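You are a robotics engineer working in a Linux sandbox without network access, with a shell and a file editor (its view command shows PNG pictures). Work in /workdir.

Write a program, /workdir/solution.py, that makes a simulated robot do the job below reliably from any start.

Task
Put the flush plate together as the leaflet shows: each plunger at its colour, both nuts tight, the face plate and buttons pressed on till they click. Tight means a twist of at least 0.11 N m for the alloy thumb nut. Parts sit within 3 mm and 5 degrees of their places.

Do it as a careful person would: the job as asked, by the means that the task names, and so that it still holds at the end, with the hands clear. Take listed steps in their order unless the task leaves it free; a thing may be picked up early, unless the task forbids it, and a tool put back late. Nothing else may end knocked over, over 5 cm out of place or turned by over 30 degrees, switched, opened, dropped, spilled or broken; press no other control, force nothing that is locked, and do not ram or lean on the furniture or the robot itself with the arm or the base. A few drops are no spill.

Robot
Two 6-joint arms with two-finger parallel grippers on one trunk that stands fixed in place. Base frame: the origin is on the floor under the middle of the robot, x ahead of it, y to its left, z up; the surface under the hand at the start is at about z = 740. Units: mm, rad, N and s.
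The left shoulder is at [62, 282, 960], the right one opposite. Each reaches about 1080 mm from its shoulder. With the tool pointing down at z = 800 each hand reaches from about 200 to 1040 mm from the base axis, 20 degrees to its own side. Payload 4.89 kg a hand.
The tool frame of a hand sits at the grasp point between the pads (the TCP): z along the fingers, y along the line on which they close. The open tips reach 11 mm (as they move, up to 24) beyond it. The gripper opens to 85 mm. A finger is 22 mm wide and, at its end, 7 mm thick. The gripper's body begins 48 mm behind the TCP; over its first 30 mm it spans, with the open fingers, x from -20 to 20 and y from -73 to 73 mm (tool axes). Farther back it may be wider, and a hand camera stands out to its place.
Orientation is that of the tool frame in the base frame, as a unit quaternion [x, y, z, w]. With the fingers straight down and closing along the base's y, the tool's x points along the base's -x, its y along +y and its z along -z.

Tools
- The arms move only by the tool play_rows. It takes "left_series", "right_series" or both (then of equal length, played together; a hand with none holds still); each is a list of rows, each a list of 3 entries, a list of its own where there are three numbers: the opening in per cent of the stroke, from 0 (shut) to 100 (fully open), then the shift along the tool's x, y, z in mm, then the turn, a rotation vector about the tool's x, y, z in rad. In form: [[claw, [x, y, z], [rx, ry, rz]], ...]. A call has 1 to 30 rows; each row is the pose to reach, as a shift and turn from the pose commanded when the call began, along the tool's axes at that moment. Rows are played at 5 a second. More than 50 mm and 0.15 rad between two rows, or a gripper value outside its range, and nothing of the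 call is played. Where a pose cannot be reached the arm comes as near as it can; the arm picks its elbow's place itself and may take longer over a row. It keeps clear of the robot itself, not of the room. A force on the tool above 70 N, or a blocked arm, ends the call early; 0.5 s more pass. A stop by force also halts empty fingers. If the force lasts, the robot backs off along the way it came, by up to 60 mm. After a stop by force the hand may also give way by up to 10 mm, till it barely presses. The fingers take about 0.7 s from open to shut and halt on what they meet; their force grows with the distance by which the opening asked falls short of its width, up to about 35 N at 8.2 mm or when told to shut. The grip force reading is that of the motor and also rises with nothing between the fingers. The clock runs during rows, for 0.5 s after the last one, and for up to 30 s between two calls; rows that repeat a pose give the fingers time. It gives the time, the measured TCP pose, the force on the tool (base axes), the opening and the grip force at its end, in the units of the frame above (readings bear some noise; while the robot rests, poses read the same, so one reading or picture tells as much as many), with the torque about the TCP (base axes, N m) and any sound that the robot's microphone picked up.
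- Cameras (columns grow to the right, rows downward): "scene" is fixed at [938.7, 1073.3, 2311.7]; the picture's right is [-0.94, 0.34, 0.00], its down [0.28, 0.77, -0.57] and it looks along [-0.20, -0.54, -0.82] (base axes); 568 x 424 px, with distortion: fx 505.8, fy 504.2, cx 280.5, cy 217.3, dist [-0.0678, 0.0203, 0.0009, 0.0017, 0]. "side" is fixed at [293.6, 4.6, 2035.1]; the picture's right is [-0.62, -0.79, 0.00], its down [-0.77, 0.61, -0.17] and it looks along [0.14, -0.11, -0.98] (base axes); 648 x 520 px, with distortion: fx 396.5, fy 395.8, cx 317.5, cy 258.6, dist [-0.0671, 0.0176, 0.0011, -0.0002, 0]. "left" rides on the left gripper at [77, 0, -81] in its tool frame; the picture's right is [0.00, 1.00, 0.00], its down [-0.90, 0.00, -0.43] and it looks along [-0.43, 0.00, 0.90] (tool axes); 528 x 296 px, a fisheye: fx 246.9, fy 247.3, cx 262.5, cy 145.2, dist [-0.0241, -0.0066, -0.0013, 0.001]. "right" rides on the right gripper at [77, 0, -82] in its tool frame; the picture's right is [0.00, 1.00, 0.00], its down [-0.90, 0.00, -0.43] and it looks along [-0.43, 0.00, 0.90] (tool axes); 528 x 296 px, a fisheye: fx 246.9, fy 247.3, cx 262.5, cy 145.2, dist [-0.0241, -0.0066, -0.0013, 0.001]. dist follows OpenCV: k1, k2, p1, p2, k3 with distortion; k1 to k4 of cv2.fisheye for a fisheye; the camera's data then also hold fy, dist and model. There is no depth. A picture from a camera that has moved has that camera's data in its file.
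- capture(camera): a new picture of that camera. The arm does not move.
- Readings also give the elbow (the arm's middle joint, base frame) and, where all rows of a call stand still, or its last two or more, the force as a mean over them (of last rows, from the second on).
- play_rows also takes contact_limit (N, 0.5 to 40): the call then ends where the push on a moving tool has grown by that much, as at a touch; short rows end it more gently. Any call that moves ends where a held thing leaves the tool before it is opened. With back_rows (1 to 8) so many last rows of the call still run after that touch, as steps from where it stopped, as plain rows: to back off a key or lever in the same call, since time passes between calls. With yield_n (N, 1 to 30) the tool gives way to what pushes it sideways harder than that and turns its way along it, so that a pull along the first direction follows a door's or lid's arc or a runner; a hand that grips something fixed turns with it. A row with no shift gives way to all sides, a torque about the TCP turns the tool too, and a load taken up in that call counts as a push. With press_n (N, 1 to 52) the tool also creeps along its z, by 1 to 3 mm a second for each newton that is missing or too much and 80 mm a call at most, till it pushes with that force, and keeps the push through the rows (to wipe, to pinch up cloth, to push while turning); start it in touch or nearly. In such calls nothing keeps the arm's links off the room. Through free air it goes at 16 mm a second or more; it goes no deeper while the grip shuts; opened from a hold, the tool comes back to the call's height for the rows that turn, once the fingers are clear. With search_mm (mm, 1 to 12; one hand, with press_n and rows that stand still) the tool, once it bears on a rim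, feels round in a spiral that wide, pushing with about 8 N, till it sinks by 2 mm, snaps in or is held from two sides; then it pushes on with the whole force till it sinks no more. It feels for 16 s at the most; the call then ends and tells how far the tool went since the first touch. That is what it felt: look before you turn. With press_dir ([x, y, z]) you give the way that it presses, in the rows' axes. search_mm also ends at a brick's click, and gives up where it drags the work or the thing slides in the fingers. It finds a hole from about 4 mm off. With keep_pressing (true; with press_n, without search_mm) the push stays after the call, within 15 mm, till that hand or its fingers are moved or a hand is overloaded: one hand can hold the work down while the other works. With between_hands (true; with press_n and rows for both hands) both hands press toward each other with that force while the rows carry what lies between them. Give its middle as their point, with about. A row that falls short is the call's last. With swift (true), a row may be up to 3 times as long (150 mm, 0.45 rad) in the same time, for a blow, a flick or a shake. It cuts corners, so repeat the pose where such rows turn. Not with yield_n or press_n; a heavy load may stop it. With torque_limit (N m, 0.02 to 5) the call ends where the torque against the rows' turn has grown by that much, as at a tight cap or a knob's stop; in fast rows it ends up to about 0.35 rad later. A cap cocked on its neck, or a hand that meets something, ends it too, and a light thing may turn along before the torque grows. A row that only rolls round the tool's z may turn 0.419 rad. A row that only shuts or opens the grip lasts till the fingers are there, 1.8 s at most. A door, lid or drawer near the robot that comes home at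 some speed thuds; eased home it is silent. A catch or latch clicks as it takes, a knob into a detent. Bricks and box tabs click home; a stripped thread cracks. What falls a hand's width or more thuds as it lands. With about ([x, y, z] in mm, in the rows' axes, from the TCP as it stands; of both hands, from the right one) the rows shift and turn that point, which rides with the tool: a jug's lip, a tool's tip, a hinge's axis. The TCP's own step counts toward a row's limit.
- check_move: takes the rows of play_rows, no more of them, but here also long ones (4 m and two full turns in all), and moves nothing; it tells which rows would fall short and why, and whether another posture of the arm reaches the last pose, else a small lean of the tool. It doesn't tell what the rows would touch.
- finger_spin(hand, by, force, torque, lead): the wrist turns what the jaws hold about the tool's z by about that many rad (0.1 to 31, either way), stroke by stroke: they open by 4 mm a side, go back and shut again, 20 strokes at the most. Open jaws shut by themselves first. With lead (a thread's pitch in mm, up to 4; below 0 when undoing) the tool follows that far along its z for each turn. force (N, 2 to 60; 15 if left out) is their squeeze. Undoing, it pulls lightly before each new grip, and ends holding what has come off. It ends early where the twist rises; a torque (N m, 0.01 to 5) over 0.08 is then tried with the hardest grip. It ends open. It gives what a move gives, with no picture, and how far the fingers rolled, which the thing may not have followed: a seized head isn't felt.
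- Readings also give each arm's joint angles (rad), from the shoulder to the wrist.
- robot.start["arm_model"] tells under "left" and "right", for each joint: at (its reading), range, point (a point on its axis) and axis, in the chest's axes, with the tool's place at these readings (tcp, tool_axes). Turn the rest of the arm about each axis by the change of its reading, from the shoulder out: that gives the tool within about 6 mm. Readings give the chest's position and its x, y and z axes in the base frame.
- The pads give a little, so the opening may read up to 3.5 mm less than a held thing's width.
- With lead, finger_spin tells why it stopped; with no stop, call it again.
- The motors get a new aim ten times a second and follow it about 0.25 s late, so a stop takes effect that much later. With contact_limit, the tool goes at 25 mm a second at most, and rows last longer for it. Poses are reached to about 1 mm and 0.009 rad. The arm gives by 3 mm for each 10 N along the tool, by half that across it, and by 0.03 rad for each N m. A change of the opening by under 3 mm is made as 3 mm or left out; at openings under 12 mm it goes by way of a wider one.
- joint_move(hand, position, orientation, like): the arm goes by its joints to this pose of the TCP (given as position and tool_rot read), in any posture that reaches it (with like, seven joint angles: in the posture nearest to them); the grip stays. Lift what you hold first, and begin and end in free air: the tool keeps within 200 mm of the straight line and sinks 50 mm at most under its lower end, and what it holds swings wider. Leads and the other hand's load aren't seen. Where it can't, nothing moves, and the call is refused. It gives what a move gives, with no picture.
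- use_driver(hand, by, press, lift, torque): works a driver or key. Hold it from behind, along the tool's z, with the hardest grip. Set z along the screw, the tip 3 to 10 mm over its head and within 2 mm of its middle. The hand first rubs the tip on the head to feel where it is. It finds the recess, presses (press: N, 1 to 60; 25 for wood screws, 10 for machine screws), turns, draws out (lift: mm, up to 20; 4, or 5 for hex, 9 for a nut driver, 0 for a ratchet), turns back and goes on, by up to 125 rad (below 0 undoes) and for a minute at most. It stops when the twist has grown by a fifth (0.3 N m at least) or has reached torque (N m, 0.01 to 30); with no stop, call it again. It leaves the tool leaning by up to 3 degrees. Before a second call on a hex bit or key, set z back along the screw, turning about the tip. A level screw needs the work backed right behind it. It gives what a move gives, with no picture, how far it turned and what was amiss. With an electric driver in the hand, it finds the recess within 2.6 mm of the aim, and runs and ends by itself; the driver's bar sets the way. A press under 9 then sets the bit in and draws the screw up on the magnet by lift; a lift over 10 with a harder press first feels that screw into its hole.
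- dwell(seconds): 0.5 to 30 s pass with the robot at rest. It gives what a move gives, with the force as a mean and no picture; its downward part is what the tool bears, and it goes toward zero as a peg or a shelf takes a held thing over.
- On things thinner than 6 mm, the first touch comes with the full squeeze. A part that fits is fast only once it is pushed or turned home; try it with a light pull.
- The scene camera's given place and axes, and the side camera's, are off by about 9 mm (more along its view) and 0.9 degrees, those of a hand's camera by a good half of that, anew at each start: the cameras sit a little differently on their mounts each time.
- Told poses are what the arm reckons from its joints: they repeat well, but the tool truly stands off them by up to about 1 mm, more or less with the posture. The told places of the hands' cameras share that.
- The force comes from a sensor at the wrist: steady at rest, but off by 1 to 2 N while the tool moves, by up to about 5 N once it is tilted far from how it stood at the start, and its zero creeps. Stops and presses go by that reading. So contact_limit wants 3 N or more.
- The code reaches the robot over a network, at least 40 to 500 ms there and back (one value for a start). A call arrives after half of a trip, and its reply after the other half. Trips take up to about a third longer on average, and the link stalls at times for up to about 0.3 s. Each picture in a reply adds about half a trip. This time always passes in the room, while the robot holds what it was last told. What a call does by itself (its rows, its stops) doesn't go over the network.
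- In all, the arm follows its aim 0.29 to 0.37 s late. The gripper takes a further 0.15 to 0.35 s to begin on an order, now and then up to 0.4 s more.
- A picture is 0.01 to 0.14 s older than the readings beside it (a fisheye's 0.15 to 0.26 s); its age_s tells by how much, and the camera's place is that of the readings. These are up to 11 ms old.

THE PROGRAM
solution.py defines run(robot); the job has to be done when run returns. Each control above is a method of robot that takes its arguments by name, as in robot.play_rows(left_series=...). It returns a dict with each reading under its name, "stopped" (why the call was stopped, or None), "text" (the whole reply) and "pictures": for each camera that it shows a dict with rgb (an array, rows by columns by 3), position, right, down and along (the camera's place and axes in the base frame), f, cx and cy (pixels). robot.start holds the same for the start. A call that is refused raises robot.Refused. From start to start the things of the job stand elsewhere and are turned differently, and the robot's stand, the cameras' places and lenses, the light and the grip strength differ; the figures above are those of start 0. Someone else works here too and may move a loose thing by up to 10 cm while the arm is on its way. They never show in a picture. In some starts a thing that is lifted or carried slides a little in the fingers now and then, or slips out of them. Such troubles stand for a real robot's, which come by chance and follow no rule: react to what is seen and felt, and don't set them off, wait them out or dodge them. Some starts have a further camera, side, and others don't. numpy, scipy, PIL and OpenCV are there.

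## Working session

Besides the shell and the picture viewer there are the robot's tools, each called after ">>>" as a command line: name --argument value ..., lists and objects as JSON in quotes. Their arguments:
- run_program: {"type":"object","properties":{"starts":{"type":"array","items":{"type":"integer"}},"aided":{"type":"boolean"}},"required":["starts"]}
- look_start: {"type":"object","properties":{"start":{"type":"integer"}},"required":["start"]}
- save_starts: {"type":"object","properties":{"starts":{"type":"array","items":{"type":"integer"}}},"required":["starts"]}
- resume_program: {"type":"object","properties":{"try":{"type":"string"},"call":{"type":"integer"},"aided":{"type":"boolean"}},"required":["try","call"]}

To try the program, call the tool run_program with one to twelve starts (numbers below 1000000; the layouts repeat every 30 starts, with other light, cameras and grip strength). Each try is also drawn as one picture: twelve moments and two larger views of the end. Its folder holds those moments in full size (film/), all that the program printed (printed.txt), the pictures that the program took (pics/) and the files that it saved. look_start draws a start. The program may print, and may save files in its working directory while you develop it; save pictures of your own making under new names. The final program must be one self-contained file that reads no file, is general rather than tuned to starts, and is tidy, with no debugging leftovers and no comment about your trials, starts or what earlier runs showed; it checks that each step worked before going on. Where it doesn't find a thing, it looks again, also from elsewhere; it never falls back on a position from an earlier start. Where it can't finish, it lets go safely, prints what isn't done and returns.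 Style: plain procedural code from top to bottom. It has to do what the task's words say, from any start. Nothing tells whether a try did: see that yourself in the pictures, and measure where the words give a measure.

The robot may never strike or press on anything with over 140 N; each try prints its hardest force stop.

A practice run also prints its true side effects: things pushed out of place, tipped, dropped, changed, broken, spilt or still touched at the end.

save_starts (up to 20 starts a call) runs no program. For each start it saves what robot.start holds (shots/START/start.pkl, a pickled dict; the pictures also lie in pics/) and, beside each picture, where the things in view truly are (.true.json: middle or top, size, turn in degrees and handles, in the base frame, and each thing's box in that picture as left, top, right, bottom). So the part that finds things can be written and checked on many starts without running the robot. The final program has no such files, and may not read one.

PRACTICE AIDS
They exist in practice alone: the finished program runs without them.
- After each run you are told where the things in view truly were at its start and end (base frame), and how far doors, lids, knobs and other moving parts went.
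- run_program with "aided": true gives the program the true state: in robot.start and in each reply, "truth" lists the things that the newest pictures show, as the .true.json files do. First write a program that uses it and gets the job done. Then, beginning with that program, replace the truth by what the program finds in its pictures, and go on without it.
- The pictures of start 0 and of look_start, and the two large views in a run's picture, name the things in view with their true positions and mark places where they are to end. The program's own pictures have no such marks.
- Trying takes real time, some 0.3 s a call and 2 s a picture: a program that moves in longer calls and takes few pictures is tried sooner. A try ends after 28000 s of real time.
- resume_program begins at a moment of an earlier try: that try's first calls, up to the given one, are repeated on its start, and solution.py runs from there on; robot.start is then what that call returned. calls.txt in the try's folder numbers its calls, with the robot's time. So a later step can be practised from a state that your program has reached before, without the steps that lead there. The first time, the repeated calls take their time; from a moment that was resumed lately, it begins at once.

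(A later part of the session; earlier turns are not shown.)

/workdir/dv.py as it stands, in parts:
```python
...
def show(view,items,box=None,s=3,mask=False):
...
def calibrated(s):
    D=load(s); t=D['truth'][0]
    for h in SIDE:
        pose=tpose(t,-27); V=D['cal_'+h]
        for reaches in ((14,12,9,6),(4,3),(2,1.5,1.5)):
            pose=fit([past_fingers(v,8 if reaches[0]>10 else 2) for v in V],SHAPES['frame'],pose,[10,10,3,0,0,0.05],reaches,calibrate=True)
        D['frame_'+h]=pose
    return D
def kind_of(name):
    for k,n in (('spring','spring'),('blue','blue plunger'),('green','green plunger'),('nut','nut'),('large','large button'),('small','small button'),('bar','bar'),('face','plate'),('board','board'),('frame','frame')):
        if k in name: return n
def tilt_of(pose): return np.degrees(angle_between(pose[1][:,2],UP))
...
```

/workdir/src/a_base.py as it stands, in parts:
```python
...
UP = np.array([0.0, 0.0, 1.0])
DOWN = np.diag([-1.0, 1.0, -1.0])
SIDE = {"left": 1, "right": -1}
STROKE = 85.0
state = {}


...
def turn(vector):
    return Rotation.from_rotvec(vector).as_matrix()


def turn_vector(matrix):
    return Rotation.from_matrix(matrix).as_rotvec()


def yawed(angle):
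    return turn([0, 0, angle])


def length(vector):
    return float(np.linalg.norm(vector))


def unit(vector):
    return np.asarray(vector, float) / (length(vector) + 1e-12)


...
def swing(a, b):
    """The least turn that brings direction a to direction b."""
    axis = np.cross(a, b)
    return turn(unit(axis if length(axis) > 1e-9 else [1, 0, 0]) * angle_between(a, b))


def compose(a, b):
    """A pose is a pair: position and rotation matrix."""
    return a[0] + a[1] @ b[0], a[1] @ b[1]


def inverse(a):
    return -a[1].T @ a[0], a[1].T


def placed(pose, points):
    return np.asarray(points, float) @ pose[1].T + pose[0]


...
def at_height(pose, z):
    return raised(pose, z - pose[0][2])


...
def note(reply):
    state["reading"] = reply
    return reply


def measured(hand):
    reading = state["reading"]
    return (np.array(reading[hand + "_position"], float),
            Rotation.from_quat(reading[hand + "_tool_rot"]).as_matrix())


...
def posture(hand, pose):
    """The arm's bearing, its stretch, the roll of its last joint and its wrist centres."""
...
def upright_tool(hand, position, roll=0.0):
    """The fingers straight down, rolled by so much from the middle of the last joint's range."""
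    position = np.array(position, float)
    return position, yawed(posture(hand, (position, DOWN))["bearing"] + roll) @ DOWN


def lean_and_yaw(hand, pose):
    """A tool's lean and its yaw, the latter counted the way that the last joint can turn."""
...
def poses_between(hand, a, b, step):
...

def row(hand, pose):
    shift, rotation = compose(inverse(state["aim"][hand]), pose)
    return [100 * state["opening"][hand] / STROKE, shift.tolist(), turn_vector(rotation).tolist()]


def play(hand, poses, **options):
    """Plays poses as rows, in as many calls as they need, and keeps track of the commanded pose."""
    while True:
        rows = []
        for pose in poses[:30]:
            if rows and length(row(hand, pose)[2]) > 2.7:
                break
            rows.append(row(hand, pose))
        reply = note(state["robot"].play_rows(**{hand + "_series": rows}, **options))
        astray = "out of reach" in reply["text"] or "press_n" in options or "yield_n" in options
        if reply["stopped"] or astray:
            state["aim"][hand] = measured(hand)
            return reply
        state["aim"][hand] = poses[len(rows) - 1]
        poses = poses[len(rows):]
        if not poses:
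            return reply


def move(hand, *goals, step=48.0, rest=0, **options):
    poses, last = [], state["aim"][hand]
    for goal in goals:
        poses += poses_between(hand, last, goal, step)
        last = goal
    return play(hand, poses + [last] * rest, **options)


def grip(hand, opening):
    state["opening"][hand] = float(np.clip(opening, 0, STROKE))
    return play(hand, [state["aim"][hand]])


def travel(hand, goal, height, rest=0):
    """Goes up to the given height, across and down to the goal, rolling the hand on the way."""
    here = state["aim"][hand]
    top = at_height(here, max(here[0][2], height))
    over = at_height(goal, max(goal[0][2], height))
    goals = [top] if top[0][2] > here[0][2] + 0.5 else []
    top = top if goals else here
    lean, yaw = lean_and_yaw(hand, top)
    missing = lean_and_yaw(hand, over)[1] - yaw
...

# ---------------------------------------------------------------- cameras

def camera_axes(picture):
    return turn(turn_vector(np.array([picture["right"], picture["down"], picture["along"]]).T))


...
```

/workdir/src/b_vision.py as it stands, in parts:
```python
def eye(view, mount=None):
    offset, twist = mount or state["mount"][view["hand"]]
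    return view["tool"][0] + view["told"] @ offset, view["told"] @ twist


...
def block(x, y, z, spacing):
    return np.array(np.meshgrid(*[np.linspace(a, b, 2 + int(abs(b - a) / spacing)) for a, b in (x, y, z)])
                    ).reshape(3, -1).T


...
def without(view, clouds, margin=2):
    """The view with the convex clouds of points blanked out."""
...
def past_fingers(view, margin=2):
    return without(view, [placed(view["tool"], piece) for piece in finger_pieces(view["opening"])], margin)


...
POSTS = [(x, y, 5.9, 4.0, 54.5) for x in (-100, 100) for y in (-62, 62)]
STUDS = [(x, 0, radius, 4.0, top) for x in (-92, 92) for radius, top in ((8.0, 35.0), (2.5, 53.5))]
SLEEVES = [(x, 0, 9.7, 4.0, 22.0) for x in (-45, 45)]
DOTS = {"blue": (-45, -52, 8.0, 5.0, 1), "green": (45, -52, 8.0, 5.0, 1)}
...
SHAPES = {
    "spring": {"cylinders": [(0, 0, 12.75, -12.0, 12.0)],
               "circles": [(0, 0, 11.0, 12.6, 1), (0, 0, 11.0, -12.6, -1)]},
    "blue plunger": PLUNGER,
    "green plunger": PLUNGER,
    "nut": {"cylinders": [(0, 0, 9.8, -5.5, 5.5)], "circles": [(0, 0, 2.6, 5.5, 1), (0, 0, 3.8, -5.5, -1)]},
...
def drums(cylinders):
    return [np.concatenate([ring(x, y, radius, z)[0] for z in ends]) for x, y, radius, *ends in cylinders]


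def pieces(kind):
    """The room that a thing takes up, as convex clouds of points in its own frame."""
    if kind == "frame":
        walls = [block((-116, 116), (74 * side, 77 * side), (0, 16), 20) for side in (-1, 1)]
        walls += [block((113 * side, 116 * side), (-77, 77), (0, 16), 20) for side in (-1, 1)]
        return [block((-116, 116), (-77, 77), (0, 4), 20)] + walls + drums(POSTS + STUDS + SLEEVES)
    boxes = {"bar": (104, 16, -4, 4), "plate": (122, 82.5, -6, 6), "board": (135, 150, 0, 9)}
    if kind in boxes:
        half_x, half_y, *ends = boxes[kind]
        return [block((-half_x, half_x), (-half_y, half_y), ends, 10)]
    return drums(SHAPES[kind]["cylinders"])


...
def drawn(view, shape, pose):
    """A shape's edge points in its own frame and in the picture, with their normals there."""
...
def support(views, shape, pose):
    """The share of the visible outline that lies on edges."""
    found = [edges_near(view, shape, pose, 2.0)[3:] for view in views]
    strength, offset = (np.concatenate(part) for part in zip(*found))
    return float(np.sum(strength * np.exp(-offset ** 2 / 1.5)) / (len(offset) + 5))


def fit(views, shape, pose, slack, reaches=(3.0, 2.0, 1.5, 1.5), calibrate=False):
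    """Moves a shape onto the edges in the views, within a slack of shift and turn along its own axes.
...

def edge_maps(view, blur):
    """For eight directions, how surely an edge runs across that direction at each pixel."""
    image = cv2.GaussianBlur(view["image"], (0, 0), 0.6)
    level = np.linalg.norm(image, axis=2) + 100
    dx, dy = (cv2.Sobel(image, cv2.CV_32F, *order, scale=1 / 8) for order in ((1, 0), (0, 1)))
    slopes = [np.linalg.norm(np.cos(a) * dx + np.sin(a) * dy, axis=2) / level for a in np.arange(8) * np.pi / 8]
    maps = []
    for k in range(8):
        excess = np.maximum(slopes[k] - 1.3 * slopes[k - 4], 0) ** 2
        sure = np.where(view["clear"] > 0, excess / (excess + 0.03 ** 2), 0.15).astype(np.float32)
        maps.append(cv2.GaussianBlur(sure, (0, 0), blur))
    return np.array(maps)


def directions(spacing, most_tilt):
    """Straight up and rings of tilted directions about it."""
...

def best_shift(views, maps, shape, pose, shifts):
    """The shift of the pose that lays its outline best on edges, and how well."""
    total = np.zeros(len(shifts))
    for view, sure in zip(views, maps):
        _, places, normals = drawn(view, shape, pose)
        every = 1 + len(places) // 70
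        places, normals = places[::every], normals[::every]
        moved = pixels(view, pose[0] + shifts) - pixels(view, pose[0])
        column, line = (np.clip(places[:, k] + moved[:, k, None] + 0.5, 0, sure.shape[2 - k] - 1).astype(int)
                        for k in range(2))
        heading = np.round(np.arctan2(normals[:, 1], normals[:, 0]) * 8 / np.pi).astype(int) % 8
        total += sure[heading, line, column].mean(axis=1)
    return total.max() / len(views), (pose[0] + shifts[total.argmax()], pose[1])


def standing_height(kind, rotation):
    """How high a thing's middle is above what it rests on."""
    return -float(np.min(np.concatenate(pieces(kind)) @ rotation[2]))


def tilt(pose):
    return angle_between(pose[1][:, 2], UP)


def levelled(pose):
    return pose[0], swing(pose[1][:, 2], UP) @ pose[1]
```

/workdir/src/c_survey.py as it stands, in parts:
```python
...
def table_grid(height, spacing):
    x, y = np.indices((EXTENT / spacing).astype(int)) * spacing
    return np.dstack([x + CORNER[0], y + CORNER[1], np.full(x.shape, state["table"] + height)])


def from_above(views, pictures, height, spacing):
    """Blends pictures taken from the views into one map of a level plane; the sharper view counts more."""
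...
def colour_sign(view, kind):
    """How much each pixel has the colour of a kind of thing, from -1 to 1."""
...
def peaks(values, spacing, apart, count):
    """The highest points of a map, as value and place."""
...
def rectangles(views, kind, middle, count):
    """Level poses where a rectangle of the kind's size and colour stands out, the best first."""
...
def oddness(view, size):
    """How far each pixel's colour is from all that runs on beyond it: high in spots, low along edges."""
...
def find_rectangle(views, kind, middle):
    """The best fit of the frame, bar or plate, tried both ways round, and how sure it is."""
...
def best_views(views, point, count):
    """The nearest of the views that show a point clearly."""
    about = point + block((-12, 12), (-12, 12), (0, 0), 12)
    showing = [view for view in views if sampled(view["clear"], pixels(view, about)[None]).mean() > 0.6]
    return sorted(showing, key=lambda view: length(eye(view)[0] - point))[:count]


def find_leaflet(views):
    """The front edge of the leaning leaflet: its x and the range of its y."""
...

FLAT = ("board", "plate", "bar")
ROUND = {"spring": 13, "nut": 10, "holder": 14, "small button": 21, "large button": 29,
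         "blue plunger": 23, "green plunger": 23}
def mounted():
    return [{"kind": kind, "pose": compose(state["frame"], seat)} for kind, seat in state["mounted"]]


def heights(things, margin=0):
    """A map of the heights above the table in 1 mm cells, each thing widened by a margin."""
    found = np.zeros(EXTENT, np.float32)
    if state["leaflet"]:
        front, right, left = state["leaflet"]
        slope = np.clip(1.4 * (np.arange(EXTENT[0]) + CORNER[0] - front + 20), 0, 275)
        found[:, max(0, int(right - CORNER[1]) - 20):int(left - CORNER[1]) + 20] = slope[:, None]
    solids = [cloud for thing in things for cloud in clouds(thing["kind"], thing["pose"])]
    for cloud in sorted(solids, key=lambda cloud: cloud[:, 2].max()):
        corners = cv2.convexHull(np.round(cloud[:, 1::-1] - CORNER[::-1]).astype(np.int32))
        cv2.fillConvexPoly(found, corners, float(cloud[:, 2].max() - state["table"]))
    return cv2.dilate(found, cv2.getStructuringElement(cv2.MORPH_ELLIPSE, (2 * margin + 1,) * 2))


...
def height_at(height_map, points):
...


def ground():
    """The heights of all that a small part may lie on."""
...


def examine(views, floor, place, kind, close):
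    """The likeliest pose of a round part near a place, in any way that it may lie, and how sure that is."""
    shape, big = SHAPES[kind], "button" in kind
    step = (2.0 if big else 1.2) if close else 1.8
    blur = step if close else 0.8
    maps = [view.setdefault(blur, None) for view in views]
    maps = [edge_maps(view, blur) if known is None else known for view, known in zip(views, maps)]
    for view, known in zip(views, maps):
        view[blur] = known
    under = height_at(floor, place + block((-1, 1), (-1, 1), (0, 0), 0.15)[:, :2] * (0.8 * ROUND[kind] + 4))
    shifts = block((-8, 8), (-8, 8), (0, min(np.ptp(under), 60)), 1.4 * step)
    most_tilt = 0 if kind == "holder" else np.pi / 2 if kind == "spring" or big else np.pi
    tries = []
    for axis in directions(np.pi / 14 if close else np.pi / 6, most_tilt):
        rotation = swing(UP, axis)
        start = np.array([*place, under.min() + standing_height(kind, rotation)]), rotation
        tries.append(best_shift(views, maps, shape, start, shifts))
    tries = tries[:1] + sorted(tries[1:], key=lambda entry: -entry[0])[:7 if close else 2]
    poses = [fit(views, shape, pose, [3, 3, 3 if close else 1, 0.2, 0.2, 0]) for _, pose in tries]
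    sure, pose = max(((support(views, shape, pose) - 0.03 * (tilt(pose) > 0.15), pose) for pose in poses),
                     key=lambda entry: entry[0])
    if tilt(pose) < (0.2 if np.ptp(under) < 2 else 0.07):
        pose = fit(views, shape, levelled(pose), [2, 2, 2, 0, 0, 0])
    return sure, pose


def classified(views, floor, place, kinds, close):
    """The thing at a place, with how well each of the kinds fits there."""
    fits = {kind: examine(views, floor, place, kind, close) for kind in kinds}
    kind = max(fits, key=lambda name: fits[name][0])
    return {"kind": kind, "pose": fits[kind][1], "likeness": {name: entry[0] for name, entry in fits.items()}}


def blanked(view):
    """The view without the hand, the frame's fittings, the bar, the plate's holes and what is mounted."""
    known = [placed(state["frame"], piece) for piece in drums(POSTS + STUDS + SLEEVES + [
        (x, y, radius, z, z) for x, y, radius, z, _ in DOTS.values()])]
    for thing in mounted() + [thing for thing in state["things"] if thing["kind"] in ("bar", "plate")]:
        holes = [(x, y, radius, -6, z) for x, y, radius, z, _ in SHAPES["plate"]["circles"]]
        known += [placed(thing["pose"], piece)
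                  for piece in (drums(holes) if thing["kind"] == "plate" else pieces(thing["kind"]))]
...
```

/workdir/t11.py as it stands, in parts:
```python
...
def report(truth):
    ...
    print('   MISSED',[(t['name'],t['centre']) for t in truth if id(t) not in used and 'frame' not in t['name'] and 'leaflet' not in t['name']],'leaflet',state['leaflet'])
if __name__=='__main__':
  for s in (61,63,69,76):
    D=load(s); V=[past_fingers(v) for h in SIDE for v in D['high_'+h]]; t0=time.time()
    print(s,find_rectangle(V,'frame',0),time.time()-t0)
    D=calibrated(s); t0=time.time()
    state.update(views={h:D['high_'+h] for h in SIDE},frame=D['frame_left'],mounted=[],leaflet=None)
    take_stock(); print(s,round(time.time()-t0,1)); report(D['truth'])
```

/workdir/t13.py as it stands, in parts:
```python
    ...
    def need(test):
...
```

```bash
cd /workdir && cat runs/011_start28/printed.txt | cut -c1-260 | sed -e 's/T \[[^]]*\] //' | head -90; cat runs/012_start28/printed.txt | cut -c1-260 | tail -12
```

```text
    plate_over [('face plate', [756.0, -66.0, 811.0], 161.0, 0)]
down t 329.9 [753.4, -63.1, 813.6] F [-0.1, -0.1, -1.9] w 37.6 g 40.3 ["stopped in row 10 (right hand): the force on the tool changed by as much as was asked; the commanded pose now lies on the row's line, as far along as the tool got"]
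    plate_on [('mounting frame', [757.0, -65.0, 767.0], 160.0, 0), ('face plate', [757.0, -65.0, 796.0], 161.0, 0)]
press t 331.4 [753.7, -63.2, 812.1] F [-0.2, -0.1, 0.7] w 37.6 g 40.6 []
press t 332.7 [753.9, -63.1, 812.0] F [-1.4, 0.1, 5.8] w 37.6 g 40.3 []
press t 334.1 [753.6, -63.3, 812.0] F [1.6, 2.1, 8.1] w 37.6 g 40.2 []
press t 335.4 [754.1, -63.0, 811.9] F [-2.0, -2.2, 15.4] w 37.6 g 39.8 []
press t 336.7 [754.0, -62.9, 811.8] F [-0.2, -0.3, 18.5] w 37.6 g 40.3 []
press t 338.0 [753.8, -63.0, 810.8] F [-5.5, -0.3, 24.5] w 37.6 g 40.2 ['heard: snap']
press t 339.3 [753.8, -63.0, 810.8] F [-6.4, -0.7, 28.4] w 37.6 g 40.8 []
press t 340.6 [753.9, -63.0, 810.7] F [-7.5, -1.2, 31.5] w 37.6 g 40.4 []
press t 342.0 [754.0, -63.0, 810.7] F [-8.3, -1.6, 36.5] w 37.6 g 40.6 []
    plate_pressed [('mounting frame', [757.0, -65.0, 767.0], 160.0, 0), ('face plate', [757.0, -65.0, 793.0], 161.0, 0)]
relax t 343.1 [752.5, -63.7, 811.5] F [-0.2, 0.3, -5.1] w 37.6 g 40.3 []
open t 344.7 [753.0, -63.5, 814.0] F [0.0, -0.3, -0.2] w 46.4 g 0.0 []
    plate_done [('mounting frame', [756.0, -65.0, 767.0], 160.0, 0), ('face plate', [756.0, -65.0, 793.0], 160.0, 0)]
large grip t 354.7 [555.2, -192.3, 769.5] F [-0.2, 0.1, 1.0] w 58.0 g 41.0 []
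    large_grip [('large flush button', [556.0, -192.0, 750.0], 135.0, 0)]
    large_over [('large flush button', [800.0, -81.0, 821.0], 115.0, 0)]
down t 361.9 [799.5, -80.5, 829.1] F [-0.2, 0.3, 1.0] w 58.0 g 40.8 ["stopped in row 9 (right hand): the force on the tool changed by as much as was asked; the commanded pose now lies on the row's line, as far along as the tool got"]
    large_on [('blue plunger', [798.0, -81.0, 773.0], -178.0, 0), ('green plunger', [714.0, -50.0, 773.0], -16.0, 0), ('large flush button', [801.0, -81.0, 809.0], 115.0, 0)]
open t 363.6 [799.5, -80.5, 829.1] F [-0.3, 0.0, 0.5] w 68.4 g 0.0 []
    large_free [('blue plunger', [798.0, -81.0, 773.0], -178.0, 0), ('green plunger', [714.0, -50.0, 773.0], -16.0, 0), ('large flush button', [801.0, -81.0, 806.0], 115.0, 6)]
touch t 369.4 [799.7, -80.7, 842.1] F [-0.1, 0.5, 1.5] w 0.0 g 33.1 ["stopped in row 9 (right hand): the force on the tool changed by as much as was asked; the commanded pose now lies on the row's line, as far along as the tool got"]
press t 370.8 [799.7, -80.6, 842.1] F [-1.1, 0.1, 4.5] w 0.0 g 30.7 []
press t 372.1 [799.7, -80.6, 842.0] F [-2.3, -0.7, 10.0] w 0.0 g 30.7 []
press t 373.4 [799.7, -80.5, 841.9] F [-3.6, -1.0, 13.8] w 0.0 g 30.8 []
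press t 374.8 [799.7, -80.4, 841.8] F [-4.9, -1.0, 18.9] w 0.0 g 30.6 []
press t 376.1 [799.9, -80.3, 841.8] F [-6.5, -1.7, 22.8] w 0.0 g 31.2 []
press t 377.4 [799.8, -80.2, 841.7] F [-5.9, -2.2, 27.3] w 0.0 g 30.5 []
press t 378.8 [799.9, -79.8, 841.9] F [-7.3, -2.8, 31.4] w 0.0 g 30.5 []
press t 380.1 [800.0, -79.7, 841.8] F [-8.1, -3.0, 34.4] w 0.0 g 30.7 []
    large_pressed [('blue plunger', [799.0, -81.0, 773.0], -178.0, 0), ('green plunger', [714.0, -50.0, 773.0], -16.0, 0), ('face plate', [757.0, -65.0, 793.0], 160.0, 0), ('large flush button', [802.0, -80.0, 806.0], 114.0, 5)]
    large_done [('blue plunger', [799.0, -81.0, 773.0], -178.0, 0), ('green plunger', [714.0, -50.0, 773.0], -16.0, 0), ('face plate', [757.0, -65.0, 793.0], 160.0, 0), ('large flush button', [799.0, -81.0, 799.0], 114.0, 0)]
small grip t 391.4 [639.9, -470.6, 782.2] F [-0.6, 0.2, 0.1] w 41.6 g 40.6 []
    small_grip [('small flush button', [640.0, -470.0, 759.0], 5.0, 0)]
    small_over [('small flush button', [715.0, -48.0, 821.0], -15.0, 0)]
down t 399.1 [714.6, -48.4, 832.4] F [-0.3, -0.1, 1.3] w 41.6 g 41.1 ["stopped in row 8 (right hand): the force on the tool changed by as much as was asked; the commanded pose now lies on the row's line, as far along as the tool got"]
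    small_on [('blue plunger', [799.0, -81.0, 773.0], -178.0, 0), ('green plunger', [714.0, -50.0, 773.0], -16.0, 0), ('small flush button', [715.0, -48.0, 809.0], -15.0, 0)]
open t 400.8 [714.6, -48.4, 832.4] F [-0.1, -0.1, 0.5] w 52.4 g 0.0 []
    small_free [('blue plunger', [799.0, -81.0, 773.0], -178.0, 0), ('green plunger', [714.0, -49.0, 773.0], -16.0, 0), ('small flush button', [714.0, -49.0, 799.0], -14.0, 0)]
touch t 407.0 [715.6, -49.4, 833.9] F [-0.3, 0.2, 1.4] w 0.0 g 27.4 ["stopped in row 14 (right hand): the force on the tool changed by as much as was asked; the commanded pose now lies on the row's line, as far along as the tool got"]
press t 408.3 [715.8, -49.3, 833.6] F [-0.3, 0.2, 6.3] w 0.0 g 31.2 []
press t 409.6 [715.6, -49.0, 832.6] F [-0.2, -1.2, 8.8] w 0.0 g 30.9 ['heard: snap']
press t 411.0 [716.0, -49.0, 832.5] F [-2.1, -0.9, 12.8] w 0.0 g 30.9 []
press t 412.3 [715.7, -49.1, 832.4] F [-1.0, -0.7, 18.2] w 0.0 g 30.9 []
press t 413.6 [716.1, -49.0, 832.4] F [-2.2, -1.2, 22.1] w 0.0 g 31.1 []
press t 415.0 [716.0, -48.9, 832.3] F [-2.8, -1.2, 27.7] w 0.0 g 31.3 []
press t 416.3 [716.1, -48.8, 832.3] F [-3.5, -1.6, 31.7] w 0.0 g 31.0 []
press t 417.6 [716.4, -48.6, 832.2] F [-5.1, -2.4, 37.7] w 0.0 g 31.2 []
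    small_pressed [('blue plunger', [799.0, -81.0, 773.0], -178.0, 0), ('green plunger', [715.0, -49.0, 772.0], -16.0, 1), ('face plate', [757.0, -65.0, 793.0], 160.0, 0), ('small flush button', [715.0, -49.0, 798.0], -14.0, 1)]
    small_done [('blue plunger', [799.0, -81.0, 773.0], -178.0, 0), ('green plunger', [715.0, -49.0, 773.0], -16.0, 0), ('face plate', [757.0, -65.0, 793.0], 160.0, 0), ('small flush button', [715.0, -49.0, 798.0], -14.0, 0)]
    over [('mounting frame', [757.0, -65.0, 767.0], 160.0, 0), ('alloy thumb nut', [670.0, -34.0, 788.0], -47.0, 0), ('alloy thumb nut', [843.0, -96.0, 808.0], -107.0, 180)]
down t 331.6 [843.3, -95.8, 809.6] F [-0.6, -0.3, 0.6] T [0.03, -0.09, -0.01] w 20.0 g 40.8 []
    on [('alloy thumb nut', [670.0, -34.0, 788.0], -47.0, 0), ('alloy thumb nut', [843.0, -96.0, 788.0], -107.0, 180)]
spin t 371.4 [843.7, -96.4, 809.0] F [-0.1, 0.5, -0.3] T [-0.06, -0.02, -0.02] w 29.6 g 0.0 ['fingers rolled: 9.006', 'strokes: 5']
    spin0 [('mounting frame', [757.0, -65.0, 767.0], 160.0, 0), ('alloy thumb nut', [670.0, -34.0, 788.0], -47.0, 0), ('alloy thumb nut', [844.0, -96.0, 788.0], 98.0, 180)]
spin t 411.6 [844.2, -95.9, 809.5] F [-0.4, 0.1, 0.1] T [0.0, -0.05, 0.0] w 29.6 g 0.0 ['fingers rolled: 9.006', 'strokes: 5']
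    spin1 [('mounting frame', [757.0, -65.0, 767.0], 160.0, 0), ('alloy thumb nut', [670.0, -34.0, 788.0], -47.0, 0), ('alloy thumb nut', [844.0, -96.0, 788.0], -58.0, 180)]
    done [('mounting frame', [757.0, -65.0, 767.0], 160.0, 0), ('alloy thumb nut', [670.0, -34.0, 788.0], -47.0, 0), ('alloy thumb nut', [844.0, -96.0, 788.0], -58.0, 180)]
post t 419.0 [684.6, 27.4, 804.5] F [0.1, 0.2, 0.2] T [0.0, 0.03, 0.0] w 29.6 g 0.1 []
grip t 420.5 [684.5, 27.4, 804.5] F [-0.5, -0.2, 0.3] T [0.05, -0.16, 0.0] w 12.0 g 40.5 []
drag t 423.0 [594.7, 27.4, 804.3] F [2.3, 0.2, 0.1] T [0.01, -0.06, 0.05] w 12.0 g 41.1 []
    dragged [('mounting frame', [680.0, -54.0, 767.0], 168.0, 0), ('retaining bar', [679.0, -54.0, 779.0], -13.0, 0)]
```

```bash
cd /workdir && python3 - <<'E'
s=open('src/a_base.py').read()
a=s.index('def row(hand, pose):'); b=s.index('# ---------------------------------------------------------------- cameras')
s=s[:a]+'''def play(hand, poses, **options):
    """Plays poses as rows, in as many calls as they need."""
    while True:
        rows = []
        for pose in poses[:30]:
            shift, rotation = compose(inverse(measured(hand)), pose)
            if rows and length(turn_vector(rotation)) > 2.7:
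                break
            rows.append([100 * state["opening"][hand] / STROKE, shift.tolist(), turn_vector(rotation).tolist()])
        reply = note(state["robot"].play_rows(**{hand + "_series": rows}, **options))
        if reply["stopped"] or len(rows) == len(poses) or not is_at(hand, poses[len(rows) - 1], 3.0):
            return reply
        poses = poses[len(rows):]
        poses = poses_between(hand, measured(hand), poses[0], 48.0) + poses[1:]


def is_at(hand, pose, leeway=1.0):
    shift, rotation = compose(inverse(measured(hand)), pose)
    return length(shift) < 5 * leeway and length(turn_vector(rotation)) < 0.04 * leeway


def move(hand, *goals, step=48.0, rest=0, **options):
    poses, last = [], measured(hand)
    for goal in goals:
        poses += poses_between(hand, last, goal, step)
        last = goal
    return play(hand, poses + [last] * rest, **options)


def grip(hand, opening):
    opening = float(np.clip(opening, 0, STROKE))
    if opening != state["opening"][hand]:
        state["opening"][hand] = opening
        play(hand, [measured(hand)])


def within_reach(hand, pose):
    """The pose, drawn toward the shoulder as far as needed."""
    toward = unit((state["shoulder"][hand] - pose[0]) * [1, 1, 0])
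    for shift in range(0, 400, 2):
        if posture(hand, (pose[0] + shift * toward, pose[1]))["stretch"] < 810:
            break
    return pose[0] + shift * toward, pose[1]


def travel(hand, goal, height=CARRY, by_way_of=None):
    """Goes up to a height above the table, across and down to the goal, and tells whether it got there."""
    here = measured(hand)
    top, over = (within_reach(hand, at_height(pose, max(pose[0][2], state["table"] + height)))
                 for pose in (here, goal))
    goals = [top] if top[0][2] > here[0][2] + 2 else []
    if by_way_of is not None:
        goals.append((np.array([*by_way_of, top[0][2]]), top[1]))
    last = goals[-1] if goals else here
    lean, yaw = lean_and_yaw(hand, last)
    missing = lean_and_yaw(hand, over)[1] - yaw
    extra = np.sign(missing) * max(0.0, abs(missing) - 0.145 * length(over[0] - last[0]) / 48)
    if abs(extra) > 0.3 and by_way_of is None:
        goals.append((last[0], turn(lean) @ yawed(yaw + extra) @ DOWN))
    if over[0][2] > goal[0][2] + 2:
        goals.append(over)
    return not move(hand, *goals, goal, rest=1)["stopped"] and is_at(hand, goal, 2.0)


def park(hand):
    goal = upright_tool(hand, state["shoulder"][hand] + [400, SIDE[hand] * 90, 30])
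    if not is_at(hand, goal, 4.0):
        travel(hand, goal, 150)


def begin(robot):
    start = robot.start
    state.clear()
    state.update(robot=robot, reading=start, table=740.0, opening={}, shoulder={}, mount={}, held={},
                 things=[], mounted=[], frame=None, leaflet=None, surveys=0)
    for hand in SIDE:
        base = np.array(start["arm_model"][hand]["point"][0])
        state["shoulder"][hand] = np.array(start["chest position"]) + base @ np.array(start["chest axes"])
        state["opening"][hand] = STROKE
        picture = start["pictures"][hand]
        state["mount"][hand] = (camera_axes(picture).T @ (picture["position"] - measured(hand)[0]), np.eye(3))


'''+s[b:]
s=s.replace("STROKE = 85.0\n","STROKE = 85.0\nCARRY = 125.0\n")
open('src/a_base.py','w').write(s)

s=open('src/b_vision.py').read()
s=s.replace('''def edge_maps(view, blur):
    """For eight directions, how surely an edge runs across that direction at each pixel."""''','''def with_edges(view, blur):
    """Adds to a view, for eight directions, how surely an edge runs across that direction at each pixel."""''')
s=s.replace("    return np.array(maps)\n",'''    return {**view, "edges": np.array(maps)}\n''')
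s=s.replace("def best_shift(views, maps, shape, pose, shifts):","def best_shift(views, shape, pose, shifts):")
s=s.replace('''    for view, sure in zip(views, maps):
        _, places, normals = drawn(view, shape, pose)
''','''    for view in views:
        sure = view["edges"]
        _, places, normals = drawn(view, shape, pose)
''')
s=s.replace('''def pieces(kind):
    """The room that a thing takes up, as convex clouds of points in its own frame."""
    if kind == "frame":
        walls = [block((-116, 116), (74 * side, 77 * side), (0, 16), 20) for side in (-1, 1)]
        walls += [block((113 * side, 116 * side), (-77, 77), (0, 16), 20) for side in (-1, 1)]
        return [block((-116, 116), (-77, 77), (0, 4), 20)] + walls + drums(POSTS + STUDS + SLEEVES)
''','''def walls(half_x, half_y, *ends):
    return [wall for side in (-1, 1) for wall in (
        block((-half_x, half_x), (side * (half_y - 3), side * half_y), ends, 20),
        block((side * (half_x - 3), side * half_x), (-half_y, half_y), ends, 20))]


def pieces(kind):
    """The room that a thing takes up, as convex clouds of points in its own frame."""
    if kind == "frame":
        return [block((-116, 116), (-77, 77), (0, 4), 20)] + walls(116, 77, 0, 16) + drums(POSTS + STUDS + SLEEVES)
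''')
open('src/b_vision.py','w').write(s)

s=open('src/c_survey.py').read()
a=s.index('def examine(')
s=s[:a]+'''def examine(views, floor, place, kind, close):
    """The likeliest pose of a round part near a place, in any way that it may lie, and how sure that is."""
    shape, big = SHAPES[kind], "button" in kind
    under = height_at(floor, place + block((-1, 1), (-1, 1), (0, 0), 0.15)[:, :2] * (0.8 * ROUND[kind] + 4))
    span = 12 if "plunger" in kind else 8
    shifts = block((-span, span), (-span, span), (0, min(np.ptp(under), 60)), 1.7 if close and not big else 2.6)
    most_tilt = 0 if kind == "holder" else np.pi / 2 if kind == "spring" or big else np.pi
    tries = []
    for axis in directions(np.pi / 14 if close else np.pi / 6, most_tilt):
        rotation = swing(UP, axis)
        start = np.array([*place, under.min() + standing_height(kind, rotation)]), rotation
        tries.append(best_shift(views, shape, start, shifts))
    tries = tries[:1] + sorted(tries[1:], key=lambda entry: -entry[0])[:7 if close else 2]
    poses = [fit(views, shape, pose, [3, 3, 3 if close else 1, 0.2, 0.2, 0]) for _, pose in tries]
    sure, pose = max(((support(views, shape, pose) - 0.03 * (tilt(pose) > 0.15), pose) for pose in poses),
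                     key=lambda entry: entry[0])
    if tilt(pose) < (0.2 if np.ptp(under) < 2 else 0.07):
        pose = fit(views, shape, levelled(pose), [2, 2, 2, 0, 0, 0])
    return sure, pose


def classified(views, floor, place, kinds, close):
    """The thing at a place, with how well each of the kinds fits there."""
    fits = {kind: examine(views, floor, place, kind, close) for kind in kinds}
    kind = max(fits, key=lambda name: fits[name][0])
    return {"kind": kind, "pose": fits[kind][1], "likeness": {name: entry[0] for name, entry in fits.items()}}


def blanked(view):
    """The view without the edges of the frame, the bar, the plate and what is mounted."""
    spots = [(x, y, radius, z, z) for x, y, radius, z, _ in DOTS.values()]
    holes = [(x, y, radius, -6, z) for x, y, radius, z, _ in SHAPES["plate"]["circles"]]
    known = [placed(state["frame"], piece) for piece in pieces("frame")[1:] + drums(spots)]
    for thing in mounted() + [thing for thing in state["things"] if thing["kind"] in ("bar", "plate")]:
        edges = walls(123, 83.5, -6, 6) + drums(holes) if thing["kind"] == "plate" else pieces(thing["kind"])
        known += [placed(thing["pose"], piece) for piece in edges]
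    return without(view, known)


def hands_for(point):
    """The hands that can reach down to a point, the nearer one first."""
    far = {hand: length((point - state["shoulder"][hand])[:2]) for hand in SIDE}
    return [hand for hand in sorted(SIDE, key=far.get) if 230 < far[hand] < 975]


def round_things(views):
    """Things that may be loose round parts, the surest first."""
    floor = ground()
    open_table = (floor[::2, ::2] < 70) & (np.abs(table_grid(0, 2.0)[..., 1]) < 675)
    open_table = cv2.erode(open_table.astype(np.uint8), np.ones((15, 15), np.uint8))
    odd = from_above(views, [oddness(view, 14) for view in views], 16, 2.0)
    searches = [(from_above(views, [np.maximum(colour_sign(view, colour), 0) for view in views], 25, 2.0),
                 6, 0.2, [colour + " plunger"]) for colour in DOTS]
    searches += [(odd, 14, 0.11, BUTTONS), (odd, 5, 0.11, SMALL)]
    found = []
    for values, size, least, kinds in searches:
        for value, place in peaks(cv2.GaussianBlur(values, (0, 0), size / 2) * open_table, 2.0, 18, 40):
            point = np.array([*place, state["table"] + 16])
            taken = any(length(thing["pose"][0][:2] - place) < 15 for _, thing in found if "plunger" in thing["kind"])
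            showing = best_views(views, point, 3)
            if value > least and not taken and len(showing) > 1 and hands_for(point):
                thing = classified(showing, floor, place, kinds, False)
                if thing["likeness"][thing["kind"]] > (0.4 if kinds is BUTTONS else 0.25):
                    found.append((thing["likeness"][thing["kind"]] + (len(kinds) == 1), thing))
    things = []
    for _, thing in sorted(found, key=lambda entry: -entry[0]):
        if all(length(thing["pose"][0] - other["pose"][0]) > 4 + max(ROUND[thing["kind"]], ROUND[other["kind"]])
               for other in things):
            things.append(thing)
    return things


def take_stock(views):
    """Lists the boards and the loose parts that pictures from above show."""
    things = state["things"] = []
    for score, pose in rectangles(views, "board", 0, 2):
        if score > 0.38:
            things.append({"kind": "board", "likeness": {},
                           "pose": fit(views, SHAPES["board"], pose, [5, 5, 0, 0, 0, 0.04], (4, 2, 1.5))})
    for kind, middle in (("plate", 13), ("bar", 11)):
        pose = None if is_mounted(kind) else find_rectangle(views, kind, middle)
        if pose:
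            things.append({"kind": kind, "pose": pose, "likeness": {kind: 1.0}})
    state["leaflet"] = state["leaflet"] or find_leaflet(views)
    things += round_things([with_edges(blanked(view), 0.8) for view in views])
'''
s=s.replace('''FLAT = ("board", "plate", "bar")
''','''SMALL = ["spring", "nut", "holder"]
BUTTONS = ["large button", "small button"]
''')
s=s.replace('''def heights(things''','''def is_mounted(kind):
    return any(kind == name for name, _ in state["mounted"])


def heights(things''')
open('src/c_survey.py','w').write(s)

s=open('t11.py').read()
a=s.index("if __name__")
s=s[:a]+'''if __name__=='__main__':
  for s in (61,63,69,76):
    D=calibrated(s); t0=time.time()
    state.update(frame=D['frame_left'],mounted=[],leaflet=None)
    take_stock([past_fingers(v) for h in SIDE for v in D['high_'+h]]); print(s,round(time.time()-t0,1)); report(D['truth'])
    floor=ground()
    for i,t in enumerate(D['truth']):
        k=kind_of(t['name'])
        if k not in ROUND: continue
        t0=time.time()
        th=min(state['things'],key=lambda x:length(x['pose'][0]-t['centre']))
        V=[with_edges(blanked(past_fingers(v)),2.0 if 'button' in k else 1.2) for v in D[f"{t['name']} {i}"]]
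        r=classified(V,floor,th['pose'][0][:2],SMALL if k in SMALL else BUTTONS if k in BUTTONS else [k],True)
        print('  close',k,t['tilt'],'->',r['kind'],(r['pose'][0]-t['centre']).round(1),round(tilt_of(r['pose'])),{a:round(v,2) for a,v in r['likeness'].items()},round(time.time()-t0,1))
'''
open('t11.py','w').write(s)
E
time python3 t11.py
```

```text
61 14.9
    ok  board [819. 254. 740.] tilt 0 {} ('flush plate parts board', 0, 1.3)
    ok  board [ 815. -374.  740.] tilt 0 {} ('flush plate fittings board', 0, 1.1)
    ok  plate [ 864. -374.  755.] tilt 0 {'plate': 1.0} ('face plate', 0, 0.3)
    ok  bar [893. 376. 754.] tilt 0 {'bar': 1.0} ('retaining bar', 0, 0.6)
    ok  blue plunger [808. 279. 772.] tilt 0 {'blue plunger': 0.66} ('blue plunger', 0, 1.2)
    ok  green plunger [798. 177. 773.] tilt 0 {'green plunger': 0.66} ('green plunger', 0, 1.0)
    ok  nut [738. 175. 754.] tilt 0 {'spring': 0.3, 'nut': 0.84, 'holder': 0.35} ('alloy thumb nut', 0, 0.6)
    ok  nut [690. 399. 746.] tilt 5 {'spring': 0.42, 'nut': 0.81, 'holder': 0.39} ('alloy thumb nut', 0, 1.3)
    ok  small button [ 720. -390.  758.] tilt 0 {'large button': 0.3, 'small button': 0.79} ('small flush button', 0, 0.5)
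    ??  holder [798. 328. 760.] tilt 0 {'spring': 0.56, 'nut': 0.54, 'holder': 0.77} 
    ok  spring [641. 339. 753.] tilt 89 {'spring': 0.65, 'nut': 0.6, 'holder': 0.49} ('return spring', 90, 1.6)
    ok  large button [ 673. -254.  758.] tilt 0 {'large button': 0.62, 'small button': 0.3} ('large flush button', 0, 0.7)
    ok  spring [641. 173. 756.] tilt 89 {'spring': 0.58, 'nut': 0.51, 'holder': 0.53} ('return spring', 90, 1.5)
    ??  spring [369. -83. 752.] tilt 106 {'spring': 0.3, 'nut': 0.3, 'holder': 0.13} 
    ??  nut [377. -32. 751.] tilt 75 {'spring': 0.26, 'nut': 0.28, 'holder': 0.12} 
    ??  spring [ 690. -219.  756.] tilt 88 {'spring': 0.26, 'nut': 0.23, 'holder': 0.19} 
    ??  spring [370. 173. 751.] tilt 75 {'spring': 0.26, 'nut': 0.22, 'holder': 0.15} 
   MISSED [] leaflet (np.float64(992.0), np.float64(-308.0), np.float64(124.0))
  close spring 90 -> nut [ 0.8 -3.  -3.2] 89 {'spring': 0.54, 'nut': 0.55, 'holder': 0.41} 1.9
  close blue plunger 0 -> blue plunger [ 0.1 -0.7 -0.2] 0 {'blue plunger': 0.65} 2.5
  close spring 90 -> nut [ 1.2 -2.6 -5.1] 95 {'spring': 0.52, 'nut': 0.59, 'holder': 0.39} 1.9
  close green plunger 0 -> green plunger [ 0.1 -0.6  0.1] 0 {'green plunger': 0.66} 2.1
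  close nut 0 -> nut [ 0.1 -0.6  0.6] 0 {'spring': 0.28, 'nut': 0.74, 'holder': 0.23} 2.5
  close large button 0 -> large button [-0.8 -0.4 -0.7] 0 {'large button': 0.57, 'small button': 0.2} 1.7
  close nut 0 -> nut [ 0.  -0.6  0.5] 0 {'spring': 0.16, 'nut': 0.76, 'holder': 0.16} 1.9
  close small button 0 -> small button [-0.9 -0.2 -0.7] 0 {'large button': 0.19, 'small button': 0.67} 1.0
63 15.3
    ok  board [718. 304. 740.] tilt 0 {} ('flush plate parts board', 0, 1.5)
    ok  board [ 677. -359.  740.] tilt 0 {} ('flush plate fittings board', 0, 1.1)
    ok  plate [ 728. -365.  755.] tilt 0 {'plate': 1.0} ('face plate', 0, 0.6)
    ok  bar [805. 285. 754.] tilt 0 {'bar': 1.0} ('retaining bar', 0, 0.7)
    ok  green plunger [657. 237. 772.] tilt 0 {'green plunger': 0.61} ('green plunger', 0, 0.7)
    ok  blue plunger [728. 451. 763.] tilt 0 {'blue plunger': 0.59} ('blue plunger', 0, 0.9)
    ??  holder [698. 228. 759.] tilt 0 {'spring': 0.53, 'nut': 0.46, 'holder': 0.7} 
    ok  large button [ 559. -224.  758.] tilt 0 {'large button': 0.69, 'small button': 0.31} ('large flush button', 0, 1.1)
    ??  holder [698. 378. 759.] tilt 0 {'spring': 0.54, 'nut': 0.42, 'holder': 0.67} 
    ok  nut [570. 161. 749.] tilt 36 {'spring': 0.31, 'nut': 0.62, 'holder': 0.27} ('alloy thumb nut', 41, 0.4)
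    ok  spring [608. 308. 764.] tilt 0 {'spring': 0.59, 'nut': 0.52, 'holder': 0.52} ('return spring', 0, 0.7)
    ok  small button [ 510. -454.  757.] tilt 24 {'large button': 0.3, 'small button': 0.56} ('small flush button', 24, 1.2)
    ??  nut [ 817. -638.  746.] tilt 133 {'spring': 0.5, 'nut': 0.54, 'holder': 0.3} 
    ??  nut [ 615. -638.  746.] tilt 124 {'spring': 0.48, 'nut': 0.48, 'holder': 0.26} 
    ok  spring [535. 246. 751.] tilt 0 {'spring': 0.48, 'nut': 0.41, 'holder': 0.43} ('return spring', 0, 1.9)
    ??  nut [875. -69. 783.] tilt 121 {'spring': 0.37, 'nut': 0.44, 'holder': 0.36} 
    ok  nut [595. 452. 745.] tilt 14 {'spring': 0.3, 'nut': 0.43, 'holder': 0.24} ('alloy thumb nut', 29, 3.7)
    ??  spring [880. 315. 761.] tilt 94 {'spring': 0.34, 'nut': 0.23, 'holder': 0.25} 
   MISSED [] leaflet (np.float64(868.0), np.float64(-308.0), np.float64(140.0))
  close spring 0 -> spring [-0.2 -0.6  0.2] 0 {'spring': 0.55, 'nut': 0.45, 'holder': 0.34} 1.8
  close blue plunger 0 -> blue plunger [ 0.  -0.6 -0.4] 0 {'blue plunger': 0.66} 3.1
  close spring 0 -> spring [ 0.1 -0.6  0.2] 0 {'spring': 0.66, 'nut': 0.54, 'holder': 0.43} 1.4
  close green plunger 0 -> green plunger [ 0.1 -0.7 -0.2] 0 {'green plunger': 0.52} 2.0
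  close nut 29 -> nut [ 3.4 -5.   1.2] 65 {'spring': 0.17, 'nut': 0.19, 'holder': 0.11} 2.2
  close large button 0 -> large button [0.  0.1 0.1] 0 {'large button': 0.58, 'small button': 0.21} 1.6
  close nut 41 -> nut [-0.5 -0.8  0.4] 34 {'spring': 0.22, 'nut': 0.59, 'holder': 0.18} 2.6
  close small button 24 -> small button [ 0.2 -0.  -0.2] 22 {'large button': 0.16, 'small button': 0.59} 1.5
69 17.3
    ok  board [715. 305. 740.] tilt 0 {} ('flush plate parts board', 0, 3.4)
    ok  board [ 707. -349.  740.] tilt 0 {} ('flush plate fittings board', 0, 0.6)
    ok  plate [ 757. -343.  755.] tilt 0 {'plate': 1.0} ('face plate', 0, 1.8)
    ok  bar [830. 288. 754.] tilt 0 {'bar': 1.0} ('retaining bar', 0, 1.4)
    ok  green plunger [664. 249. 771.] tilt 0 {'green plunger': 0.63} ('green plunger', 0, 0.7)
    ok  blue plunger [672. 506. 754.] tilt 114 {'blue plunger': 0.58} ('blue plunger', 110, 0.4)
    ??  nut [ 859. -439.  751.] tilt 106 {'spring': 0.41, 'nut': 0.75, 'holder': 0.25} 
    ok  large button [ 593. -275.  761.] tilt 0 {'large button': 0.73, 'small button': 0.25} ('large flush button', 0, 1.5)
    ??  nut [900. -54. 783.] tilt 68 {'spring': 0.45, 'nut': 0.69, 'holder': 0.33} 
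    ok  nut [585. 352. 754.] tilt 0 {'spring': 0.5, 'nut': 0.69, 'holder': 0.35} ('alloy thumb nut', 0, 0.7)
    ??  holder [698. 227. 758.] tilt 0 {'spring': 0.58, 'nut': 0.52, 'holder': 0.69} 
    ok  nut [515. 199. 744.] tilt 0 {'spring': 0.29, 'nut': 0.66, 'holder': 0.26} ('alloy thumb nut', 0, 0.9)
    ??  holder [698. 377. 759.] tilt 0 {'spring': 0.56, 'nut': 0.47, 'holder': 0.65} 
    ok  small button [ 558. -446.  756.] tilt 15 {'large button': 0.28, 'small button': 0.6} ('small flush button', 19, 1.1)
    ok  spring [554. 252. 754.] tilt 0 {'spring': 0.52, 'nut': 0.49, 'holder': 0.48} ('return spring', 0, 1.3)
    ??  nut [502. 389. 751.] tilt 92 {'spring': 0.5, 'nut': 0.52, 'holder': 0.42} ('return spring', 0, 1.4)
    ??  spring [909.  93. 780.] tilt 92 {'spring': 0.48, 'nut': 0.47, 'holder': 0.37} 
    ??  nut [855. 404. 755.] tilt 71 {'spring': 0.42, 'nut': 0.43, 'holder': 0.16} 
    ??  spring [ 809. -638.  755.] tilt 62 {'spring': 0.4, 'nut': 0.39, 'holder': 0.23} 
    ??  nut [ 590. -238.  756.] tilt 95 {'spring': 0.33, 'nut': 0.33, 'holder': 0.2} 
    ??  nut [ 604. -641.  745.] tilt 35 {'spring': 0.3, 'nut': 0.32, 'holder': 0.24} 
    ??  spring [915. 168. 758.] tilt 64 {'spring': 0.29, 'nut': 0.28, 'holder': 0.22} 
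    ??  spring [995. 617. 757.] tilt 27 {'spring': 0.28, 'nut': 0.25, 'holder': 0.21} 
   MISSED [('return spring', [501.0, 390.0, 753.0])] leaflet (np.float64(896.0), np.float64(-264.0), np.float64(164.0))
  close spring 0 -> spring [ 0.4 -0.1 -0.7] 0 {'spring': 0.63, 'nut': 0.53, 'holder': 0.44} 1.9
  close blue plunger 110 -> blue plunger [ 0.3 -0.6 -0.4] 111 {'blue plunger': 0.6} 2.2
  close spring 0 -> spring [-0.3 -0.3 -0.6] 0 {'spring': 0.65, 'nut': 0.56, 'holder': 0.51} 2.5
  close green plunger 0 -> green plunger [-0.2 -0.4 -1. ] 0 {'green plunger': 0.6} 2.2
  close nut 0 -> nut [ 0.  -0.2 -0.1] 0 {'spring': 0.23, 'nut': 0.78, 'holder': 0.24} 1.9
  close large button 0 -> large button [0.2 1.1 0.8] 0 {'large button': 0.6, 'small button': 0.24} 1.2
  close nut 0 -> nut [-0.1 -0.5 -0.2] 0 {'spring': 0.18, 'nut': 0.75, 'holder': 0.2} 1.5
  close small button 19 -> small button [0.7 0.5 0.5] 18 {'large button': 0.17, 'small button': 0.54} 1.4
76 14.0
    ok  board [769. 304. 740.] tilt 0 {} ('flush plate parts board', 0, 1.4)
    ok  board [ 769. -322.  740.] tilt 0 {} ('flush plate fittings board', 0, 1.9)
    ok  plate [ 877. -351.  755.] tilt 0 {'plate': 1.0} ('face plate', 0, 0.3)
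    ok  bar [905. 352. 755.] tilt 0 {'bar': 1.0} ('retaining bar', 0, 0.4)
    ok  blue plunger [766. 451. 763.] tilt 0 {'blue plunger': 0.7} ('blue plunger', 0, 0.8)
    ok  green plunger [758. 286. 772.] tilt 0 {'green plunger': 0.7} ('green plunger', 0, 0.9)
    ok  nut [663. 207. 754.] tilt 0 {'spring': 0.31, 'nut': 0.84, 'holder': 0.31} ('alloy thumb nut', 0, 0.7)
    ok  large button [ 668. -268.  758.] tilt 0 {'large button': 0.83, 'small button': 0.32} ('large flush button', 0, 0.2)
    ??  holder [748. 227. 759.] tilt 0 {'spring': 0.56, 'nut': 0.5, 'holder': 0.83} 
    ??  holder [748. 377. 759.] tilt 0 {'spring': 0.56, 'nut': 0.52, 'holder': 0.78} 
    ok  small button [ 656. -467.  756.] tilt 20 {'large button': 0.39, 'small button': 0.67} ('small flush button', 20, 0.4)
    ok  spring [615. 154. 755.] tilt 0 {'spring': 0.57, 'nut': 0.55, 'holder': 0.53} ('return spring', 0, 0.7)
    ok  nut [605. 390. 749.] tilt 92 {'spring': 0.48, 'nut': 0.57, 'holder': 0.3} ('alloy thumb nut', 90, 0.4)
    ok  spring [605. 244. 759.] tilt 26 {'spring': 0.55, 'nut': 0.53, 'holder': 0.53} ('return spring', 24, 0.4)
    ??  nut [ 822. -637.  748.] tilt 60 {'spring': 0.46, 'nut': 0.54, 'holder': 0.34} 
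    ??  nut [971. 138. 799.] tilt 85 {'spring': 0.52, 'nut': 0.53, 'holder': 0.39} 
    ??  nut [ 627. -640.  744.] tilt 31 {'spring': 0.33, 'nut': 0.38, 'holder': 0.26} 
    ??  nut [960. 205. 777.] tilt 90 {'spring': 0.32, 'nut': 0.36, 'holder': 0.27} 
    ??  spring [319. 253. 757.] tilt 30 {'spring': 0.31, 'nut': 0.24, 'holder': 0.26} 
    ??  spring [326. 338. 752.] tilt 0 {'spring': 0.3, 'nut': 0.26, 'holder': 0.23} 
    ??  nut [339. 165. 752.] tilt 68 {'spring': 0.21, 'nut': 0.3, 'holder': 0.19} 
    ??  nut [ 306. -218.  746.] tilt 90 {'spring': 0.27, 'nut': 0.28, 'holder': 0.26} 
   MISSED [] leaflet (np.float64(948.0), np.float64(-228.0), np.float64(200.0))
  close spring 24 -> spring [-0.5 -0.6 -0.4] 23 {'spring': 0.63, 'nut': 0.53, 'holder': 0.44} 2.2
  close blue plunger 0 -> blue plunger [ 0.1 -0.1 -0.9] 0 {'blue plunger': 0.69} 2.1
  close spring 0 -> spring [ 0.  -0.4 -0.3] 0 {'spring': 0.65, 'nut': 0.49, 'holder': 0.4} 1.6
  close green plunger 0 -> green plunger [ -1.6 -12.6   3.5] 0 {'green plunger': 0.06} 1.9
  close nut 90 -> nut [-0.3  0.3 -0.5] 92 {'spring': 0.23, 'nut': 0.5, 'holder': 0.22} 2.1
  close large button 0 -> large button [-0.1 -0.  -0.4] 0 {'large button': 0.66, 'small button': 0.25} 1.5
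  close nut 0 -> nut [-0.3 -0.2  0.1] 0 {'spring': 0.16, 'nut': 0.79, 'holder': 0.16} 1.9
  close small button 20 -> small button [0.5 0.3 0.5] 19 {'large button': 0.18, 'small button': 0.51} 1.1
real	2m11.507s
user	2m10.876s
sys	0m0.603s
```

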